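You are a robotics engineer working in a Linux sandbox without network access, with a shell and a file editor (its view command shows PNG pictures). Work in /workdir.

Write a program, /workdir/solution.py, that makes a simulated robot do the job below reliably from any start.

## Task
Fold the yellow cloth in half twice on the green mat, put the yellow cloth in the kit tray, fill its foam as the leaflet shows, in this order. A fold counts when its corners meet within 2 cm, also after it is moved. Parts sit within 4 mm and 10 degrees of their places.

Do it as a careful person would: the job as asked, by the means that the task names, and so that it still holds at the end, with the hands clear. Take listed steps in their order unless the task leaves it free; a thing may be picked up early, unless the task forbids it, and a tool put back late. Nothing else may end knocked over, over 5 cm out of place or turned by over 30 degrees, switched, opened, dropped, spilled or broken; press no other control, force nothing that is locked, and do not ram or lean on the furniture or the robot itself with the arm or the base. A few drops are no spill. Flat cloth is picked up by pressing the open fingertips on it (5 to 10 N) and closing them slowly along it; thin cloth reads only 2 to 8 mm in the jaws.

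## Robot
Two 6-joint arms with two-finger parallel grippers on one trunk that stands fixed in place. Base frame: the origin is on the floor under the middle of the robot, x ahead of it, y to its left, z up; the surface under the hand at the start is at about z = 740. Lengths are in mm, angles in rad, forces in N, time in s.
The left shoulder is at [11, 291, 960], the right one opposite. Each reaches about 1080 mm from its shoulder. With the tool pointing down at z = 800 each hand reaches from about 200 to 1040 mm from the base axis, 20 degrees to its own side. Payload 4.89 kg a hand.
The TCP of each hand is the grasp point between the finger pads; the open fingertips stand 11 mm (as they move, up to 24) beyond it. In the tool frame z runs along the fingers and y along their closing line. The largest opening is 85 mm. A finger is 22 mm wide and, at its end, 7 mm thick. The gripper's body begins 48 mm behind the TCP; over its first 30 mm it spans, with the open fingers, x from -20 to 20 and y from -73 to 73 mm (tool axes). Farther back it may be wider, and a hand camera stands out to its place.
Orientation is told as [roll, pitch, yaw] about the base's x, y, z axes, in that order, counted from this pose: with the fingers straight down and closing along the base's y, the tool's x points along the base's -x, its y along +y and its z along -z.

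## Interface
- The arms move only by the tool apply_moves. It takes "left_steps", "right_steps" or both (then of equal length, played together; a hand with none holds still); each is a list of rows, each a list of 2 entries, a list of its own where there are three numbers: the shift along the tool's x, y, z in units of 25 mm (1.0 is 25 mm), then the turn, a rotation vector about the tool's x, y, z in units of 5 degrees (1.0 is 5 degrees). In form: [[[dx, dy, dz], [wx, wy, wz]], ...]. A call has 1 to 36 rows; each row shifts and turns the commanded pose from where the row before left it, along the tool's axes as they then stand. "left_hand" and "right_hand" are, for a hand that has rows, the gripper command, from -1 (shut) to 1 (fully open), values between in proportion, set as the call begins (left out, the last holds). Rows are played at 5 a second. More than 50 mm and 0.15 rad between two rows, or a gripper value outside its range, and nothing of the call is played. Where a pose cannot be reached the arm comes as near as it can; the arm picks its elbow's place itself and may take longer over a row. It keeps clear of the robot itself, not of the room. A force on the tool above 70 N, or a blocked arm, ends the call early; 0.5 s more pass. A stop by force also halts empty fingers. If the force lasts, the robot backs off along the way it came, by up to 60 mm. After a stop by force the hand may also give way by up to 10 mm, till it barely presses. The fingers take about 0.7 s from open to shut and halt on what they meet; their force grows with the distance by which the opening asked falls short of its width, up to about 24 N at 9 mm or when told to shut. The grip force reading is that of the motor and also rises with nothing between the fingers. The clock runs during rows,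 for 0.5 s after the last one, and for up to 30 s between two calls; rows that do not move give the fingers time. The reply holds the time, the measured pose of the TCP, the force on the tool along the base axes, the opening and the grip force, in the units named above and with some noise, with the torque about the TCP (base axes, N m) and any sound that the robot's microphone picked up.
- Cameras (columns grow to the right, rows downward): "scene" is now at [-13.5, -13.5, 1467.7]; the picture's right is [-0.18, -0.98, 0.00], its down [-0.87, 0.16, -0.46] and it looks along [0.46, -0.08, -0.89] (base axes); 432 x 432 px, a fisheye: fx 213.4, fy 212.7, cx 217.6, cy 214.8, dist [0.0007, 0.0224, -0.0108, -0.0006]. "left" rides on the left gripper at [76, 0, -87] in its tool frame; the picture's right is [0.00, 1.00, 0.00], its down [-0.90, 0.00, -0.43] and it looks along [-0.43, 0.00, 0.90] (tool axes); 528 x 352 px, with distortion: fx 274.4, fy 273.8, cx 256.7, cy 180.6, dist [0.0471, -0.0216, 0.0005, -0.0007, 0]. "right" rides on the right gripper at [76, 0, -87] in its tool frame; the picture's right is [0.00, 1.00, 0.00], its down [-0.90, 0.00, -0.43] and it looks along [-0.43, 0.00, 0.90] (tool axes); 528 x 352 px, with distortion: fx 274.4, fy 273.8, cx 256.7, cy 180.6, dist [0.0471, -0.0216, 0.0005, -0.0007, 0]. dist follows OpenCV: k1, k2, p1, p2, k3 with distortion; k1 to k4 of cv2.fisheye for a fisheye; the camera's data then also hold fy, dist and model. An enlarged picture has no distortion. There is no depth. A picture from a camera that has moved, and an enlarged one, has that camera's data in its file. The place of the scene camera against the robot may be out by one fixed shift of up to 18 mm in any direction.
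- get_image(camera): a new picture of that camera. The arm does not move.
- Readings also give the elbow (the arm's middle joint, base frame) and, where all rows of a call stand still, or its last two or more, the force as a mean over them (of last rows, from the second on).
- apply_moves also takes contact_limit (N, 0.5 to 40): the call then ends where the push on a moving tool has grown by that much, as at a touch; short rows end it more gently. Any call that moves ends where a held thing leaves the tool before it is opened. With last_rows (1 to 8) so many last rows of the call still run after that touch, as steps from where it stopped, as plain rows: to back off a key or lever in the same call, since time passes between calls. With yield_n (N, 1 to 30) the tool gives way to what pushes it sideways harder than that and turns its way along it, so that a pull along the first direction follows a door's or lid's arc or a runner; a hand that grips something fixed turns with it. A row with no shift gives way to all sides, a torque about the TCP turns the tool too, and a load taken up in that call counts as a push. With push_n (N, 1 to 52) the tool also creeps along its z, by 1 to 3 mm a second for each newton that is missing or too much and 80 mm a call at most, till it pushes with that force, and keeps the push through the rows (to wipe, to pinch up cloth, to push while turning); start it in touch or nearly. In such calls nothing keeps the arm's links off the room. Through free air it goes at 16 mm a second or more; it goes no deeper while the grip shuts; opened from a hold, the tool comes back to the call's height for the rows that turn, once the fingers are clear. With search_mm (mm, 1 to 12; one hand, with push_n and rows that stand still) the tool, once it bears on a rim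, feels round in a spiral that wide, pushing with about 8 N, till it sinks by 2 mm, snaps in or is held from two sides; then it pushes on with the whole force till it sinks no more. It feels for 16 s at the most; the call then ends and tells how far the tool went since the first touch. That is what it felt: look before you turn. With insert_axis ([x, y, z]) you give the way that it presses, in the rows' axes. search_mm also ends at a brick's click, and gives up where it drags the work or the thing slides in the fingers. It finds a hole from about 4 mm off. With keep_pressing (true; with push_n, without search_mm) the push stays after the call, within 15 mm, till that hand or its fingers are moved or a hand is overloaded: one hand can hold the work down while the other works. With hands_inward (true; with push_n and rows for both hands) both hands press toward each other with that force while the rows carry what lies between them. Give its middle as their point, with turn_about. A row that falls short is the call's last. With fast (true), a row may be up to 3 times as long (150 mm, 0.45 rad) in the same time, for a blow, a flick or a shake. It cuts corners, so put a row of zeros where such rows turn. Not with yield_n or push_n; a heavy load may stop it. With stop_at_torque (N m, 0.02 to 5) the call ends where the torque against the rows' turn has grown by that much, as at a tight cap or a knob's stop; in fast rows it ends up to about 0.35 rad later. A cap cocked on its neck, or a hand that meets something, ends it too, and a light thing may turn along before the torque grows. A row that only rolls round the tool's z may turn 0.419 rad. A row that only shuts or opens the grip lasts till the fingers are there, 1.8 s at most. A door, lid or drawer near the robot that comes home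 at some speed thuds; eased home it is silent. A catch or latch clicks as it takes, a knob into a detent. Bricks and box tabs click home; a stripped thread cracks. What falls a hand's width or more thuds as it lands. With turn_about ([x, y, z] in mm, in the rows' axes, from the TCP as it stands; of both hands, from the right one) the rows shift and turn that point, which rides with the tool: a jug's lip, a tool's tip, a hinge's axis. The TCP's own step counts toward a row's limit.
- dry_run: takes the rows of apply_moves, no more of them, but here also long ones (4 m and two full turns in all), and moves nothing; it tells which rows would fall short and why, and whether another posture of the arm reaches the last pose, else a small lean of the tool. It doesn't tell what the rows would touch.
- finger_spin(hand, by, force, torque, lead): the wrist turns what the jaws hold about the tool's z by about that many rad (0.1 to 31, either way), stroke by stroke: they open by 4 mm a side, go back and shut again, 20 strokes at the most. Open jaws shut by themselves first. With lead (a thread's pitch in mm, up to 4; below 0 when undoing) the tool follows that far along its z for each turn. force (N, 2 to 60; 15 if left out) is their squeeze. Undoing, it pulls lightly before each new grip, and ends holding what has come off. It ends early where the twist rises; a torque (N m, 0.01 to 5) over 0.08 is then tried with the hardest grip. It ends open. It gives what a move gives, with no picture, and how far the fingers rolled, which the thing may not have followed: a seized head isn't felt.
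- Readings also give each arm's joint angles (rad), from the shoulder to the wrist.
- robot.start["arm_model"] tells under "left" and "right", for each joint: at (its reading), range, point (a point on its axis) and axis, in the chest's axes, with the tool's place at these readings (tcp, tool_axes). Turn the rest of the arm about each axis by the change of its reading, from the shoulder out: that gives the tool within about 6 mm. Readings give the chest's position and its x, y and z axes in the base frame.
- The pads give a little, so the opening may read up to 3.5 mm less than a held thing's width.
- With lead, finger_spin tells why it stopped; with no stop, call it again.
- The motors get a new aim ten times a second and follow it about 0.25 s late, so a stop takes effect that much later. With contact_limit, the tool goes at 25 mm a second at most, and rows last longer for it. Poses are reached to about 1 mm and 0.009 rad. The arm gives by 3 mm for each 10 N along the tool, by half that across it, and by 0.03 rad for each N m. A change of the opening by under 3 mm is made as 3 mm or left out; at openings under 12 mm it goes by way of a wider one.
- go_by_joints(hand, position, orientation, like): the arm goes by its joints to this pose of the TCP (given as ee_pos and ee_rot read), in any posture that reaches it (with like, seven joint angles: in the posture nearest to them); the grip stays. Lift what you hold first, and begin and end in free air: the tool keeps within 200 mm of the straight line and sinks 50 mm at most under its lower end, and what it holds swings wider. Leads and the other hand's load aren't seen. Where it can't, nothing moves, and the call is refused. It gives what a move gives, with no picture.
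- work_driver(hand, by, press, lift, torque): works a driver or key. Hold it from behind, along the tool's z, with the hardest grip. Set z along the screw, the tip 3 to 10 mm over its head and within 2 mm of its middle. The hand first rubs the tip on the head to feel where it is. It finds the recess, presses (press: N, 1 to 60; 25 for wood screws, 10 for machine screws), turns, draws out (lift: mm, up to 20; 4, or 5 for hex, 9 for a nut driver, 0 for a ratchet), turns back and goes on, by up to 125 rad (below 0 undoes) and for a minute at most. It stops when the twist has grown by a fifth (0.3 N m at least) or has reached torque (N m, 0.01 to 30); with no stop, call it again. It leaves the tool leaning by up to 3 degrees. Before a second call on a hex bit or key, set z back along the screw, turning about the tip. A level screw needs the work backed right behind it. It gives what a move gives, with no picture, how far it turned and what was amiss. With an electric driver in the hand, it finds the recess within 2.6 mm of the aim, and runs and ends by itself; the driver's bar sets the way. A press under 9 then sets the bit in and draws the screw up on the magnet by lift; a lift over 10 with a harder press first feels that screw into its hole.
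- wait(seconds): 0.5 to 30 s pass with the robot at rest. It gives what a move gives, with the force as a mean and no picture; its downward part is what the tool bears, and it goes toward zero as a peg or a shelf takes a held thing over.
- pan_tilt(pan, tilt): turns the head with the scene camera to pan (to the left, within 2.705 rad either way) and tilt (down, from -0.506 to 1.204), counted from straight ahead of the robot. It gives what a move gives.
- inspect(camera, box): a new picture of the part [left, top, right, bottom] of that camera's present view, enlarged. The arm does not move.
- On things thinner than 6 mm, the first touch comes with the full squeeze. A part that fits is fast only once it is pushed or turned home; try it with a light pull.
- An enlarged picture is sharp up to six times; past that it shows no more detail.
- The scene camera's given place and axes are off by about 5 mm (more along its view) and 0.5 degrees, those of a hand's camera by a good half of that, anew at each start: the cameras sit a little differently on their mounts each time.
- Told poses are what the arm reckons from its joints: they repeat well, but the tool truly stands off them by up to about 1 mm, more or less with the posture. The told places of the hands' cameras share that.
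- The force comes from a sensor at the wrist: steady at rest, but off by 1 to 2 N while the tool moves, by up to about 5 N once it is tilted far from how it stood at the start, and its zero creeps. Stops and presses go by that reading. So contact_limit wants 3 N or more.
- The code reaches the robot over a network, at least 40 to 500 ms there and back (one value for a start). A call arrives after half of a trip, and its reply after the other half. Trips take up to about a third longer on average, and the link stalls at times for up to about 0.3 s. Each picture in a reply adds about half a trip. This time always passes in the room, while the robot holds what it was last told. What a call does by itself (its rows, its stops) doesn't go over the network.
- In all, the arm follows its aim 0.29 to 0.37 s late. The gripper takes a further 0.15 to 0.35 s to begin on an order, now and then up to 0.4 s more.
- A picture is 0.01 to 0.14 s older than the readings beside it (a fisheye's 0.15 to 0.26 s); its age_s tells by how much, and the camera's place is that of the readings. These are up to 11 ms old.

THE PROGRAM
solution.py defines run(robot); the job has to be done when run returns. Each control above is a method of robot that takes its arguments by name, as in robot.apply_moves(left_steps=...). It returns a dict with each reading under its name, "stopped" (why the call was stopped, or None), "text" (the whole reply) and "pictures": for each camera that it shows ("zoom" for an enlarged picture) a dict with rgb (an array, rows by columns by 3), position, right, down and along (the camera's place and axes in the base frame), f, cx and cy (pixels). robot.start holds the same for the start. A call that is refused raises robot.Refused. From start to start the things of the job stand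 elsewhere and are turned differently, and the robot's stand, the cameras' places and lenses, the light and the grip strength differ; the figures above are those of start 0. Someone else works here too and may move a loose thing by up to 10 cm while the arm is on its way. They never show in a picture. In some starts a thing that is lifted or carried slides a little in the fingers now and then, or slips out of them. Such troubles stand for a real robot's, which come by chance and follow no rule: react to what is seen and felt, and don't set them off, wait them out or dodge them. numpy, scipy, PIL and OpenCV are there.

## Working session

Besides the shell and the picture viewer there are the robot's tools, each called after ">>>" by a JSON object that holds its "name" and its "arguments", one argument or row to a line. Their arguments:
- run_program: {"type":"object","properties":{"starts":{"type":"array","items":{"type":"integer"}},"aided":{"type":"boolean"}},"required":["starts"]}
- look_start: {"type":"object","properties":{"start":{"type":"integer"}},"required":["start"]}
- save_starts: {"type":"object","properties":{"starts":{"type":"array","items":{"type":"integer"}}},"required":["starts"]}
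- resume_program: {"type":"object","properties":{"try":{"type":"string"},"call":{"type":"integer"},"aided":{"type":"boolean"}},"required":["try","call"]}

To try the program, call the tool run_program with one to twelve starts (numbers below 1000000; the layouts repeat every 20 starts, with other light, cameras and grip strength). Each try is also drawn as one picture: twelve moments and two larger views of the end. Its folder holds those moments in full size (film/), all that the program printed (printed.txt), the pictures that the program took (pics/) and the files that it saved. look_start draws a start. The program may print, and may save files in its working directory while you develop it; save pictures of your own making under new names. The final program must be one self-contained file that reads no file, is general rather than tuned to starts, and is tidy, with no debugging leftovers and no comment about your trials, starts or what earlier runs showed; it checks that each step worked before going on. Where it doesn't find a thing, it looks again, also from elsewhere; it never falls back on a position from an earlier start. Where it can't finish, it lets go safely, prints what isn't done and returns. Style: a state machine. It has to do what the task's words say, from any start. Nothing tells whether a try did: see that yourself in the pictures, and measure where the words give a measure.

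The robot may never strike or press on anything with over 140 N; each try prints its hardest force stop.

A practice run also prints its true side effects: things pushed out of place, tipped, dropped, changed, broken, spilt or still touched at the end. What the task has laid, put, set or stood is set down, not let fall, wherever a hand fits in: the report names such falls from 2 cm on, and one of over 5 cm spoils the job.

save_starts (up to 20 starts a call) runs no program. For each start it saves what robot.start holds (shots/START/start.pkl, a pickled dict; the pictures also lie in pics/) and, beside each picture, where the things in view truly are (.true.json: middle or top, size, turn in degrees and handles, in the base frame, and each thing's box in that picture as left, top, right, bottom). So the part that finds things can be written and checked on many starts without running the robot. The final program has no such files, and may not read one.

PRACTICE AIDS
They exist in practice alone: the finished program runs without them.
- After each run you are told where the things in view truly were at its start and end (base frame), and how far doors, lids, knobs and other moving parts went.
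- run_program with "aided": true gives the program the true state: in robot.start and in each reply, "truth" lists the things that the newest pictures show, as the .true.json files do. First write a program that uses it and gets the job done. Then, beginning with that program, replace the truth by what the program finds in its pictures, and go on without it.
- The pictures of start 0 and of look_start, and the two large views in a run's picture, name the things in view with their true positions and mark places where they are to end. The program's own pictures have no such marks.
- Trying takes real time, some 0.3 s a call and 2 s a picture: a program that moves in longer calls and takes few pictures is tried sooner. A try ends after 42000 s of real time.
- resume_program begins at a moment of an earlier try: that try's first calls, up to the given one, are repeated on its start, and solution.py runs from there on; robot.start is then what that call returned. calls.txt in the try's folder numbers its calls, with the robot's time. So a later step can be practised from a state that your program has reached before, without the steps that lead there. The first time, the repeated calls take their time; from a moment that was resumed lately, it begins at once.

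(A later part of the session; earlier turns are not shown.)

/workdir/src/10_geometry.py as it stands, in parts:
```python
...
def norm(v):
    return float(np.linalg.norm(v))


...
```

>>> {"name": "run_program", "arguments": {
  "starts": [40,44,45,50,51,53,54,55,41,48,57,59],
  "aided": true
}}

```text
start 40: the program ran to its end; ended at 1272 s after 617 calls; force stops 0; side effects: none; picture: runs/158_start40/film.png
truly, at the start (base frame, mm): yellow cloth middle [771.0, 245.0, 759.0], its own corners [[745.0, 285.0, 748.0], [690.0, 237.0, 745.0], [881.0, 188.0, 745.0], [884.0, 317.0, 745.0]], 31% lying open; green mat top [775.0, 180.0, 744.0], turned 90.0 degrees; kit tray top [680.0, -190.0, 744.0], turned -90.0 degrees; blue spray bottle middle [791.0, -336.0, 789.0], turned -42.0 degrees; red primer bottle middle [868.0, -367.0, 774.0], turned -27.0 degrees; green wax tube middle [481.0, -212.0, 780.0], turned 6.0 degrees; pocket squeegee middle [609.0, -345.0, 789.0], turned -90.0 degrees; felt block middle [708.0, -439.0, 770.0], turned 129.0 degrees; kit tray middle [730.0, -190.0, 755.0], turned -90.0 degrees
truly, at the end (base frame, mm): yellow cloth middle [663.0, -197.0, 749.0], its own corners [[736.0, -128.0, 749.0], [734.0, -133.0, 747.0], [740.0, -139.0, 753.0], [738.0, -138.0, 751.0]], 26% lying open; green mat top [775.0, 180.0, 744.0], turned 90.0 degrees; kit tray top [669.0, -195.0, 744.0], turned -94.0 degrees; blue spray bottle middle [845.0, -145.0, 793.0], turned -46.0 degrees; red primer bottle middle [840.0, -207.0, 778.0], turned 28.0 degrees; green wax tube middle [835.0, -268.0, 784.0], turned 34.0 degrees; pocket squeegee middle [793.0, -154.0, 789.0], turned -94.0 degrees; felt block middle [788.0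, -251.0, 774.0], turned 85.0 degrees; kit tray middle [719.0, -198.0, 755.0], turned -94.0 degrees; wax tin middle [530.0, 735.0, 748.0], turned -100.0 degrees; red pack middle [435.0, 745.0, 748.0], turned -87.0 degrees; brush middle [630.0, 745.0, 749.0], turned -96.0 degrees
shake_out: stopped in row 18 (right hand): the held thing left the tool; the commanded pose is now the measured one
shake_out: a pose is out of reach
The kit is packed.

start 44: the program ran to its end; ended at 733 s after 391 calls; force stops 0; side effects: none; picture: runs/158_start44/film.png
truly, at the start (base frame, mm): yellow cloth middle [736.0, 213.0, 761.0], its own corners [[699.0, 258.0, 745.0], [664.0, 195.0, 745.0], [850.0, 216.0, 745.0], [798.0, 338.0, 745.0]], 30% lying open; green mat top [675.0, 180.0, 744.0], turned 90.0 degrees; kit tray top [580.0, -190.0, 744.0], turned -90.0 degrees; blue spray bottle middle [733.0, -427.0, 789.0], turned -82.0 degrees; red primer bottle middle [759.0, -358.0, 774.0], turned 19.0 degrees; green wax tube middle [562.0, -344.0, 780.0], turned -133.0 degrees; pocket squeegee middle [509.0, -345.0, 789.0], turned -90.0 degrees; felt block middle [659.0, -347.0, 770.0], turned -109.0 degrees; kit tray middle [630.0, -190.0, 755.0], turned -90.0 degrees; cleaning kit leaflet middle [911.0, -305.0, 873.0], turned -86.0 degrees
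truly, at the end (base frame, mm): yellow cloth middle [572.0, -199.0, 748.0], its own corners [[647.0, -136.0, 745.0], [637.0, -152.0, 750.0], [646.0, -130.0, 747.0], [645.0, -131.0, 745.0]], 27% lying open; green mat top [675.0, 180.0, 744.0], turned 90.0 degrees; kit tray top [580.0, -190.0, 744.0], turned -90.0 degrees; blue spray bottle middle [752.0, -127.0, 793.0], turned -38.0 degrees; red primer bottle middle [752.0, -189.0, 778.0], turned -42.0 degrees; green wax tube middle [752.0, -251.0, 784.0], turned -162.0 degrees; pocket squeegee middle [701.0, -141.0, 789.0], turned 90.0 degrees; felt block middle [703.0, -239.0, 774.0], turned -91.0 degrees; kit tray middle [630.0, -190.0, 755.0], turned -90.0 degrees; cleaning kit leaflet middle [911.0, -305.0, 873.0], turned -86.0 degrees; brush middle [530.0, 745.0, 749.0], turned -96.0 degrees; wax tin middle [430.0, 735.0, 748.0], turned -100.0 degrees
The kit is packed.

start 45: the program ran to its end; ended at 763 s after 339 calls; force stops 0; side effects: none; picture: runs/158_start45/film.png
truly, at the start (base frame, mm): yellow cloth middle [641.0, 194.0, 760.0], its own corners [[595.0, 226.0, 758.0], [568.0, 159.0, 745.0], [759.0, 144.0, 745.0], [742.0, 298.0, 747.0]], 32% lying open; green mat top [675.0, 180.0, 744.0], turned 90.0 degrees; kit tray top [580.0, -190.0, 744.0], turned -90.0 degrees; blue spray bottle middle [681.0, -410.0, 789.0], turned -118.0 degrees; red primer bottle middle [617.0, -355.0, 774.0], turned 105.0 degrees; green wax tube middle [765.0, -371.0, 780.0], turned 141.0 degrees; pocket squeegee middle [509.0, -345.0, 789.0], turned -90.0 degrees; felt block middle [578.0, -460.0, 770.0], turned -22.0 degrees; kit tray middle [630.0, -190.0, 755.0], turned -90.0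 degrees
truly, at the end (base frame, mm): yellow cloth middle [573.0, -199.0, 748.0], its own corners [[644.0, -136.0, 745.0], [646.0, -138.0, 749.0], [645.0, -127.0, 745.0], [642.0, -131.0, 745.0]], 27% lying open; green mat top [675.0, 180.0, 744.0], turned 90.0 degrees; kit tray top [581.0, -190.0, 744.0], turned -90.0 degrees; blue spray bottle middle [753.0, -126.0, 793.0], turned -89.0 degrees; red primer bottle middle [752.0, -189.0, 778.0], turned 165.0 degrees; green wax tube middle [753.0, -250.0, 784.0], turned 111.0 degrees; pocket squeegee middle [702.0, -140.0, 789.0], turned 90.0 degrees; felt block middle [704.0, -238.0, 774.0], turned 90.0 degrees; kit tray middle [631.0, -190.0, 755.0], turned -90.0 degrees; cleaning kit leaflet middle [919.0, -301.0, 873.0], turned -91.0 degrees; brush middle [530.0, 745.0, 749.0], turned -96.0 degrees; wax tin middle [430.0, 735.0, 748.0], turned -100.0 degrees
The kit is packed.

start 50: the program ran to its end; ended at 624 s after 339 calls; force stops 0; side effects: none; picture: runs/158_start50/film.png
truly, at the start (base frame, mm): yellow cloth middle [765.0, 160.0, 759.0], its own corners [[732.0, 224.0, 764.0], [683.0, 152.0, 745.0], [863.0, 86.0, 745.0], [898.0, 235.0, 745.0]], 36% lying open; green mat top [725.0, 130.0, 744.0], turned 90.0 degrees; kit tray top [630.0, -240.0, 744.0], turned -90.0 degrees; blue spray bottle middle [762.0, -516.0, 789.0], turned 160.0 degrees; red primer bottle middle [791.0, -411.0, 774.0], turned -31.0 degrees; green wax tube middle [669.0, -463.0, 780.0], turned -139.0 degrees; pocket squeegee middle [559.0, -395.0, 789.0], turned -90.0 degrees; felt block middle [852.0, -409.0, 770.0], turned 109.0 degrees; kit tray middle [680.0, -240.0, 755.0], turned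 -90.0 degrees
truly, at the end (base frame, mm): yellow cloth middle [625.0, -246.0, 748.0], its own corners [[696.0, -180.0, 745.0], [697.0, -189.0, 752.0], [698.0, -176.0, 754.0], [691.0, -178.0, 751.0]], 27% lying open; green mat top [725.0, 130.0, 744.0], turned 90.0 degrees; kit tray top [630.0, -239.0, 744.0], turned -90.0 degrees; blue spray bottle middle [803.0, -177.0, 793.0], turned -141.0 degrees; red primer bottle middle [802.0, -240.0, 778.0], turned 31.0 degrees; green wax tube middle [801.0, -301.0, 784.0], turned -108.0 degrees; pocket squeegee middle [752.0, -190.0, 789.0], turned 90.0 degrees; felt block middle [752.0, -287.0, 774.0], turned 90.0 degrees; kit tray middle [680.0, -239.0, 755.0], turned -90.0 degrees; wax tin middle [480.0, 685.0, 748.0], turned -100.0 degrees; brush middle [580.0, 695.0, 749.0], turned -96.0 degrees; red pack middle [385.0, 695.0, 748.0], turned -87.0 degrees
The kit is packed.

start 51: the program ran to its end; ended at 784 s after 382 calls; force stops 0; side effects: none; picture: runs/158_start51/film.png
truly, at the start (base frame, mm): yellow cloth middle [712.0, 268.0, 760.0], its own corners [[697.0, 321.0, 745.0], [642.0, 253.0, 745.0], [825.0, 234.0, 745.0], [802.0, 373.0, 745.0]], 31% lying open; green mat top [725.0, 180.0, 744.0], turned 90.0 degrees; kit tray top [630.0, -190.0, 744.0], turned -90.0 degrees; blue spray bottle middle [753.0, -392.0, 789.0], turned 173.0 degrees; red primer bottle middle [735.0, -325.0, 774.0], turned 180.0 degrees; green wax tube middle [492.0, -222.0, 780.0], turned -61.0 degrees; pocket squeegee middle [559.0, -345.0, 789.0], turned -90.0 degrees; felt block middle [501.0, -461.0, 770.0], turned -5.0 degrees; kit tray middle [680.0, -190.0, 755.0], turned -90.0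 degrees
truly, at the end (base frame, mm): yellow cloth middle [626.0, -194.0, 748.0], its own corners [[692.0, -121.0, 745.0], [695.0, -140.0, 751.0], [692.0, -122.0, 748.0], [693.0, -120.0, 747.0]], 27% lying open; green mat top [725.0, 180.0, 744.0], turned 90.0 degrees; kit tray top [630.0, -190.0, 744.0], turned -90.0 degrees; blue spray bottle middle [802.0, -128.0, 793.0], turned 173.0 degrees; red primer bottle middle [802.0, -189.0, 778.0], turned 118.0 degrees; green wax tube middle [803.0, -248.0, 784.0], turned -92.0 degrees; pocket squeegee middle [754.0, -141.0, 789.0], turned 90.0 degrees; felt block middle [753.0, -239.0, 774.0], turned 91.0 degrees; kit tray middle [680.0, -190.0, 755.0], turned -90.0 degrees; wax tin middle [480.0, 735.0, 748.0], turned -100.0 degrees; brush middle [580.0, 745.0, 749.0], turned -96.0 degrees
The kit is packed.

start 53: the program ran to its end; ended at 629 s after 319 calls; force stops 0; side effects: none; picture: runs/158_start53/film.png
truly, at the start (base frame, mm): yellow cloth middle [730.0, 157.0, 758.0], its own corners [[719.0, 199.0, 748.0], [652.0, 179.0, 745.0], [799.0, 52.0, 746.0], [872.0, 191.0, 746.0]], 34% lying open; green mat top [725.0, 180.0, 744.0], turned 90.0 degrees; kit tray top [630.0, -190.0, 744.0], turned -90.0 degrees; blue spray bottle middle [454.0, -323.0, 789.0], turned 55.0 degrees; red primer bottle middle [794.0, -337.0, 774.0], turned -56.0 degrees; green wax tube middle [622.0, -387.0, 780.0], turned 159.0 degrees; pocket squeegee middle [559.0, -345.0, 789.0], turned -90.0 degrees; felt block middle [703.0, -481.0, 770.0], turned -176.0 degrees; kit tray middle [680.0, -190.0, 755.0], turned -90.0 degrees; cleaning kit leaflet middle [976.0, -302.0, 873.0], turned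 -92.0 degrees
truly, at the end (base frame, mm): yellow cloth middle [625.0, -197.0, 748.0], its own corners [[696.0, -133.0, 745.0], [699.0, -137.0, 749.0], [697.0, -127.0, 750.0], [694.0, -128.0, 746.0]], 27% lying open; green mat top [725.0, 180.0, 744.0], turned 90.0 degrees; kit tray top [630.0, -190.0, 744.0], turned -90.0 degrees; blue spray bottle middle [803.0, -128.0, 793.0], turned 55.0 degrees; red primer bottle middle [802.0, -190.0, 778.0], turned 3.0 degrees; green wax tube middle [802.0, -251.0, 784.0], turned -171.0 degrees; pocket squeegee middle [750.0, -141.0, 789.0], turned -90.0 degrees; felt block middle [752.0, -239.0, 774.0], turned -90.0 degrees; kit tray middle [680.0, -190.0, 755.0], turned -90.0 degrees; wax tin middle [480.0, 735.0, 748.0], turned -100.0 degrees; brush middle [580.0, 745.0, 749.0], turned -96.0 degrees
The kit is packed.

start 54: the program ran to its end; ended at 804 s after 415 calls; force stops 0; side effects: none; picture: runs/158_start54/film.png
truly, at the start (base frame, mm): yellow cloth middle [714.0, 109.0, 760.0], its own corners [[697.0, 148.0, 745.0], [634.0, 105.0, 745.0], [799.0, 46.0, 745.0], [840.0, 180.0, 751.0]], 30% lying open; green mat top [675.0, 80.0, 744.0], turned 90.0 degrees; kit tray top [580.0, -290.0, 744.0], turned -90.0 degrees; blue spray bottle middle [605.0, -432.0, 789.0], turned -65.0 degrees; red primer bottle middle [592.0, -530.0, 774.0], turned -5.0 degrees; green wax tube middle [385.0, -352.0, 780.0], turned -111.0 degrees; pocket squeegee middle [509.0, -445.0, 789.0], turned -90.0 degrees; felt block middle [701.0, -470.0, 770.0], turned -167.0 degrees; kit tray middle [630.0, -290.0, 755.0], turned -90.0 degrees; cleaning kit leaflet middle [908.0, -405.0, 873.0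], turned -90.0 degrees
truly, at the end (base frame, mm): yellow cloth middle [577.0, -294.0, 748.0], its own corners [[646.0, -227.0, 745.0], [650.0, -237.0, 748.0], [645.0, -219.0, 747.0], [644.0, -221.0, 745.0]], 26% lying open; green mat top [675.0, 80.0, 744.0], turned 90.0 degrees; kit tray top [580.0, -288.0, 744.0], turned -90.0 degrees; blue spray bottle middle [752.0, -226.0, 793.0], turned -66.0 degrees; red primer bottle middle [752.0, -287.0, 778.0], turned 55.0 degrees; green wax tube middle [751.0, -348.0, 784.0], turned -81.0 degrees; pocket squeegee middle [703.0, -239.0, 789.0], turned -90.0 degrees; felt block middle [703.0, -337.0, 774.0], turned -90.0 degrees; kit tray middle [630.0, -288.0, 755.0], turned -90.0 degrees; brush middle [530.0, 645.0, 749.0], turned -96.0 degrees; wax tin middle [430.0, 635.0, 748.0], turned -100.0 degrees; red pack middle [335.0, 645.0, 748.0], turned -87.0 degrees; cleaning kit leaflet middle [908.0, -405.0, 873.0], turned -90.0 degrees
The kit is packed.

start 55: the program ran to its end; ended at 897 s after 451 calls; force stops 0; side effects: none; picture: runs/158_start55/film.png
truly, at the start (base frame, mm): yellow cloth middle [758.0, 174.0, 758.0], its own corners [[750.0, 235.0, 745.0], [679.0, 204.0, 745.0], [842.0, 91.0, 745.0], [882.0, 226.0, 746.0]], 36% lying open; green mat top [725.0, 80.0, 744.0], turned 90.0 degrees; kit tray top [630.0, -290.0, 744.0], turned -90.0 degrees; blue spray bottle middle [612.0, -525.0, 789.0], turned -91.0 degrees; red primer bottle middle [650.0, -459.0, 774.0], turned -43.0 degrees; green wax tube middle [695.0, -547.0, 780.0], turned 94.0 degrees; pocket squeegee middle [559.0, -445.0, 789.0], turned -90.0 degrees; felt block middle [394.0, -405.0,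 770.0], turned -21.0 degrees
truly, at the end (base frame, mm): yellow cloth middle [626.0, -294.0, 748.0], its own corners [[697.0, -227.0, 745.0], [697.0, -230.0, 748.0], [694.0, -224.0, 747.0], [693.0, -222.0, 745.0]], 27% lying open; green mat top [725.0, 80.0, 744.0], turned 90.0 degrees; kit tray top [630.0, -290.0, 744.0], turned -90.0 degrees; blue spray bottle middle [802.0, -227.0, 793.0], turned -94.0 degrees; green wax tube middle [801.0, -348.0, 784.0], turned 72.0 degrees; pocket squeegee middle [754.0, -240.0, 789.0], turned 90.0 degrees; felt block middle [752.0, -337.0, 774.0], turned -90.0 degrees; kit tray middle [680.0, -290.0, 755.0], turned -90.0 degrees; wax tin middle [480.0, 635.0, 748.0], turned -100.0 degrees; brush middle [580.0, 645.0, 749.0], turned -96.0 degrees; red pack middle [385.0, 645.0, 748.0], turned -87.0 degrees; mailer right inner wall middle [440.0, 746.0, 741.0], turned to 0.0 degrees (shut 90.0, open 0.0)
truly, parts that move: mailer right inner wall turns from 90 (shut) to 0 (open) degrees: 0 at the start, 0 to 0 on the way, 0 at the end
fill: stopped in row 6 (right hand): the held thing left the tool; the commanded pose is now the measured one
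The kit is packed.

start 41: the program ran to its end; ended at 787 s after 370 calls; force stops 0; side effects: none; picture: runs/158_start41/film.png
truly, at the start (base frame, mm): yellow cloth middle [739.0, 270.0, 762.0], its own corners [[701.0, 306.0, 745.0], [654.0, 249.0, 745.0], [836.0, 223.0, 745.0], [853.0, 340.0, 745.0]], 34% lying open; green mat top [725.0, 180.0, 744.0], turned 90.0 degrees; kit tray top [630.0, -190.0, 744.0], turned -90.0 degrees; blue spray bottle middle [658.0, -406.0, 789.0], turned -98.0 degrees; red primer bottle middle [781.0, -449.0, 774.0], turned 80.0 degrees; green wax tube middle [827.0, -351.0, 780.0], turned 20.0 degrees; pocket squeegee middle [559.0, -345.0, 789.0], turned -90.0 degrees; felt block middle [478.0, -296.0, 770.0], turned 130.0 degrees; kit tray middle [680.0, -190.0, 755.0], turned -90.0 degrees
truly, at the end (base frame, mm): yellow cloth middle [629.0, -191.0, 748.0], its own corners [[697.0, -120.0, 746.0], [695.0, -129.0, 751.0], [696.0, -118.0, 748.0], [694.0, -118.0, 747.0]], 27% lying open; green mat top [725.0, 180.0, 744.0], turned 90.0 degrees; kit tray top [630.0, -190.0, 744.0], turned -90.0 degrees; blue spray bottle middle [803.0, -127.0, 793.0], turned -81.0 degrees; red primer bottle middle [802.0, -188.0, 778.0], turned -9.0 degrees; green wax tube middle [803.0, -249.0, 784.0], turned -9.0 degrees; pocket squeegee middle [751.0, -141.0, 789.0], turned -90.0 degrees; felt block middle [752.0, -238.0, 774.0], turned 91.0 degrees; kit tray middle [680.0, -190.0, 755.0], turned -90.0 degrees; wax tin middle [480.0, 735.0, 748.0], turned -100.0 degrees; brush middle [580.0, 745.0, 749.0], turned -96.0 degrees
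The kit is packed.

start 48: the program ran to its end; ended at 1188 s after 618 calls; force stops 0; side effects: none; picture: runs/158_start48/film.png
truly, at the start (base frame, mm): yellow cloth middle [698.0, 249.0, 759.0], its own corners [[672.0, 286.0, 745.0], [611.0, 240.0, 745.0], [788.0, 169.0, 745.0], [808.0, 329.0, 745.0]], 37% lying open; green mat top [725.0, 130.0, 744.0], turned 90.0 degrees; kit tray top [630.0, -240.0, 744.0], turned -90.0 degrees; blue spray bottle middle [698.0, -439.0, 789.0], turned -10.0 degrees; red primer bottle middle [774.0, -457.0, 774.0], turned -23.0 degrees; green wax tube middle [704.0, -530.0, 780.0], turned -162.0 degrees; pocket squeegee middle [559.0, -395.0, 789.0], turned -90.0 degrees; felt block middle [633.0, -402.0, 770.0], turned 83.0 degrees; kit tray middle [680.0, -240.0, 755.0], turned -90.0 degrees
truly, at the end (base frame, mm): yellow cloth middle [628.0, -244.0, 748.0], its own corners [[699.0, -176.0, 745.0], [690.0, -179.0, 757.0], [694.0, -178.0, 764.0], [691.0, -186.0, 769.0]], 26% lying open; green mat top [725.0, 130.0, 744.0], turned 90.0 degrees; kit tray top [630.0, -240.0, 744.0], turned -90.0 degrees; blue spray bottle middle [801.0, -178.0, 793.0], turned -9.0 degrees; red primer bottle middle [803.0, -239.0, 778.0], turned -83.0 degrees; green wax tube middle [803.0, -300.0, 784.0], turned -72.0 degrees; pocket squeegee middle [752.0, -191.0, 789.0], turned -89.0 degrees; felt block middle [753.0, -289.0, 774.0], turned 90.0 degrees; kit tray middle [680.0, -240.0, 755.0], turned -90.0 degrees; wax tin middle [480.0, 685.0, 748.0], turned -100.0 degrees; brush middle [580.0, 695.0, 749.0], turned -96.0 degrees; red pack middle [385.0, 695.0, 748.0], turned -87.0 degrees
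shake_out: stopped in row 5 (right hand): the held thing left the tool; the commanded pose is now the measured one
The kit is packed.

start 57: the program ran to its end; ended at 650 s after 329 calls; force stops 0; side effects: none; picture: runs/158_start57/film.png
truly, at the start (base frame, mm): yellow cloth middle [732.0, 137.0, 756.0], its own corners [[721.0, 175.0, 745.0], [654.0, 143.0, 745.0], [838.0, 77.0, 745.0], [859.0, 221.0, 745.0]], 36% lying open; green mat top [675.0, 130.0, 744.0], turned 90.0 degrees; kit tray top [580.0, -240.0, 744.0], turned -90.0 degrees; blue spray bottle middle [757.0, -463.0, 789.0], turned 79.0 degrees; red primer bottle middle [721.0, -408.0, 774.0], turned -75.0 degrees; green wax tube middle [643.0, -397.0, 780.0], turned 21.0 degrees; pocket squeegee middle [509.0, -395.0, 789.0], turned -90.0 degrees; felt block middle [614.0, -513.0, 770.0], turned -19.0 degrees; kit tray middle [630.0, -240.0, 755.0], turned -90.0 degrees
truly, at the end (base frame, mm): yellow cloth middle [575.0, -245.0, 748.0], its own corners [[646.0, -178.0, 745.0], [649.0, -186.0, 749.0], [646.0, -174.0, 747.0], [643.0, -173.0, 745.0]], 27% lying open; green mat top [675.0, 130.0, 744.0], turned 90.0 degrees; kit tray top [580.0, -240.0, 744.0], turned -90.0 degrees; blue spray bottle middle [752.0, -177.0, 793.0], turned 94.0 degrees; red primer bottle middle [752.0, -240.0, 778.0], turned -135.0 degrees; green wax tube middle [752.0, -300.0, 784.0], turned -8.0 degrees; pocket squeegee middle [703.0, -191.0, 789.0], turned -90.0 degrees; felt block middle [702.0, -288.0, 774.0], turned 90.0 degrees; kit tray middle [630.0, -240.0, 755.0], turned -90.0 degrees; brush middle [530.0, 695.0, 749.0], turned -96.0 degrees; wax tin middle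 [430.0, 685.0, 748.0], turned -100.0 degrees; red pack middle [335.0, 695.0, 748.0], turned -87.0 degrees; cleaning kit leaflet middle [926.0, -372.0, 873.0], turned -90.0 degrees
The kit is packed.

start 59: the program ran to its end; ended at 641 s after 342 calls; force stops 0; side effects: none; picture: runs/158_start59/film.png
truly, at the start (base frame, mm): yellow cloth middle [769.0, 277.0, 758.0], its own corners [[729.0, 315.0, 745.0], [698.0, 250.0, 745.0], [883.0, 256.0, 746.0], [849.0, 395.0, 745.0]], 32% lying open; green mat top [725.0, 180.0, 744.0], turned 90.0 degrees; kit tray top [630.0, -190.0, 744.0], turned -90.0 degrees; blue spray bottle middle [685.0, -444.0, 789.0], turned -6.0 degrees; red primer bottle middle [615.0, -348.0, 774.0], turned 95.0 degrees; green wax tube middle [792.0, -429.0, 780.0], turned -177.0 degrees; pocket squeegee middle [559.0, -345.0, 789.0], turned -90.0 degrees; felt block middle [740.0, -362.0, 770.0], turned -123.0 degrees; kit tray middle [680.0, -190.0, 755.0], turned -90.0 degrees
truly, at the end (base frame, mm): yellow cloth middle [626.0, -197.0, 748.0], its own corners [[697.0, -130.0, 745.0], [692.0, -141.0, 751.0], [696.0, -129.0, 747.0], [695.0, -127.0, 746.0]], 26% lying open; green mat top [725.0, 180.0, 744.0], turned 90.0 degrees; kit tray top [630.0, -190.0, 744.0], turned -90.0 degrees; blue spray bottle middle [803.0, -127.0, 793.0], turned 69.0 degrees; red primer bottle middle [802.0, -188.0, 778.0], turned 37.0 degrees; green wax tube middle [802.0, -250.0, 784.0], turned 123.0 degrees; pocket squeegee middle [750.0, -141.0, 789.0], turned 90.0 degrees; felt block middle [752.0, -238.0, 774.0], turned -90.0 degrees; kit tray middle [680.0, -190.0, 755.0], turned -90.0 degrees; wax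 tin middle [480.0, 735.0, 748.0], turned -100.0 degrees; brush middle [580.0, 745.0, 749.0], turned -96.0 degrees
The kit is packed.
```

```bash
cd /workdir; cat > dev/gaps.py <<'E'
# corner gaps at the end of aided runs: max of all pairs (3D), fold pairs
import sys,glob,re,numpy as np
for g in sys.argv[1:]:
  for d in sorted(glob.glob(f'runs/{g}*')):
    C=[l for l in open(d+'/log.txt') if l.startswith('     C ')]
    if not C: continue
    c=np.array(eval(C[-1].split()[1])); n=lambda i,j,k=3:round(float(np.linalg.norm((c[i]-c[j])[:k])))
    print(d[5:],'all3d',max(n(i,j) for i in range(4) for j in range(4)),'all2d',max(n(i,j,2) for i in range(4) for j in range(4)),'fold1',n(0,3),n(1,2),'fold2',n(0,1),n(2,3),'rel',(c[1:]-c[0]).tolist())
E
python3 dev/gaps.py 153 158; rm -rf keep/src158; cp -r src keep/src158
```

```text
153_start1 all3d 12 all2d 8 fold1 3 4 fold2 10 10 rel [[-2, 5, -9], [1, 2, -9], [2, -2, 0]]
153_start12 all3d 13 all2d 11 fold1 6 13 fold2 8 5 rel [[2, 0, 8], [0, 11, 2], [-1, 6, 0]]
153_start16 all3d 13 all2d 13 fold1 5 13 fold2 8 2 rel [[0, -7, 4], [-2, 6, 2], [-2, 4, 1]]
153_start17 all3d 11 all2d 9 fold1 9 4 fold2 6 8 rel [[-2, -1, -6], [1, -4, -6], [5, -7, 0]]
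153_start18 all3d 18 all2d 18 fold1 4 18 fold2 11 5 rel [[-5, -9, 5], [-3, 9, 2], [-2, 4, 0]]
153_start19 all3d 20 all2d 13 fold1 10 12 fold2 16 16 rel [[-8, -8, -11], [4, -5, -12], [5, -8, 4]]
153_start2 all3d 11 all2d 11 fold1 4 9 fold2 9 5 rel [[1, -8, 4], [-5, -1, 3], [-3, 2, 0]]
153_start3 all3d 16 all2d 16 fold1 5 16 fold2 13 2 rel [[-2, -12, 5], [-2, 4, 2], [-4, 3, 1]]
153_start6 all3d 15 all2d 15 fold1 2 15 fold2 11 6 rel [[-1, -8, 7], [1, 7, 4], [-1, 2, 1]]
153_start7 all3d 12 all2d 9 fold1 2 8 fold2 12 3 rel [[5, -8, 7], [3, -1, 3], [1, -2, 1]]
153_start8 all3d 16 all2d 14 fold1 13 11 fold2 14 5 rel [[1, -14, -2], [-2, -13, 9], [-4, -8, 10]]
153_start9 all3d 16 all2d 12 fold1 4 13 fold2 13 2 rel [[5, -6, 10], [-1, 3, 2], [-2, 4, 0]]
158_start40 all3d 12 all2d 12 fold1 10 10 fold2 6 3 rel [[-2, -5, -2], [4, -11, 4], [2, -10, 2]]
158_start41 all3d 12 all2d 11 fold1 4 11 fold2 10 2 rel [[-2, -9, 5], [-1, 2, 2], [-3, 2, 1]]
158_start44 all3d 24 all2d 24 fold1 5 24 fold2 20 2 rel [[-10, -16, 5], [-1, 6, 2], [-2, 5, 0]]
158_start45 all3d 12 all2d 11 fold1 5 12 fold2 5 5 rel [[2, -2, 4], [1, 9, 0], [-2, 5, 0]]
158_start48 all3d 27 all2d 13 fold1 27 8 fold2 15 10 rel [[-9, -3, 12], [-5, -2, 19], [-8, -10, 24]]
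158_start50 all3d 13 all2d 13 fold1 8 13 fold2 11 8 rel [[1, -9, 7], [2, 4, 9], [-5, 2, 6]]
158_start51 all3d 20 all2d 20 fold1 2 18 fold2 20 2 rel [[3, -19, 6], [0, -1, 3], [1, 1, 2]]
158_start53 all3d 11 all2d 10 fold1 5 10 fold2 6 5 rel [[3, -4, 4], [1, 6, 5], [-2, 5, 1]]
158_start54 all3d 19 all2d 19 fold1 6 19 fold2 11 3 rel [[4, -10, 3], [-1, 8, 2], [-2, 6, 0]]
158_start55 all3d 9 all2d 9 fold1 6 7 fold2 4 3 rel [[0, -3, 3], [-3, 3, 2], [-4, 5, 0]]
158_start57 all3d 15 all2d 14 fold1 6 13 fold2 9 4 rel [[3, -8, 4], [0, 4, 2], [-3, 5, 0]]
158_start59 all3d 15 all2d 14 fold1 4 13 fold2 13 2 rel [[-5, -11, 6], [-1, 1, 2], [-2, 3, 1]]
```

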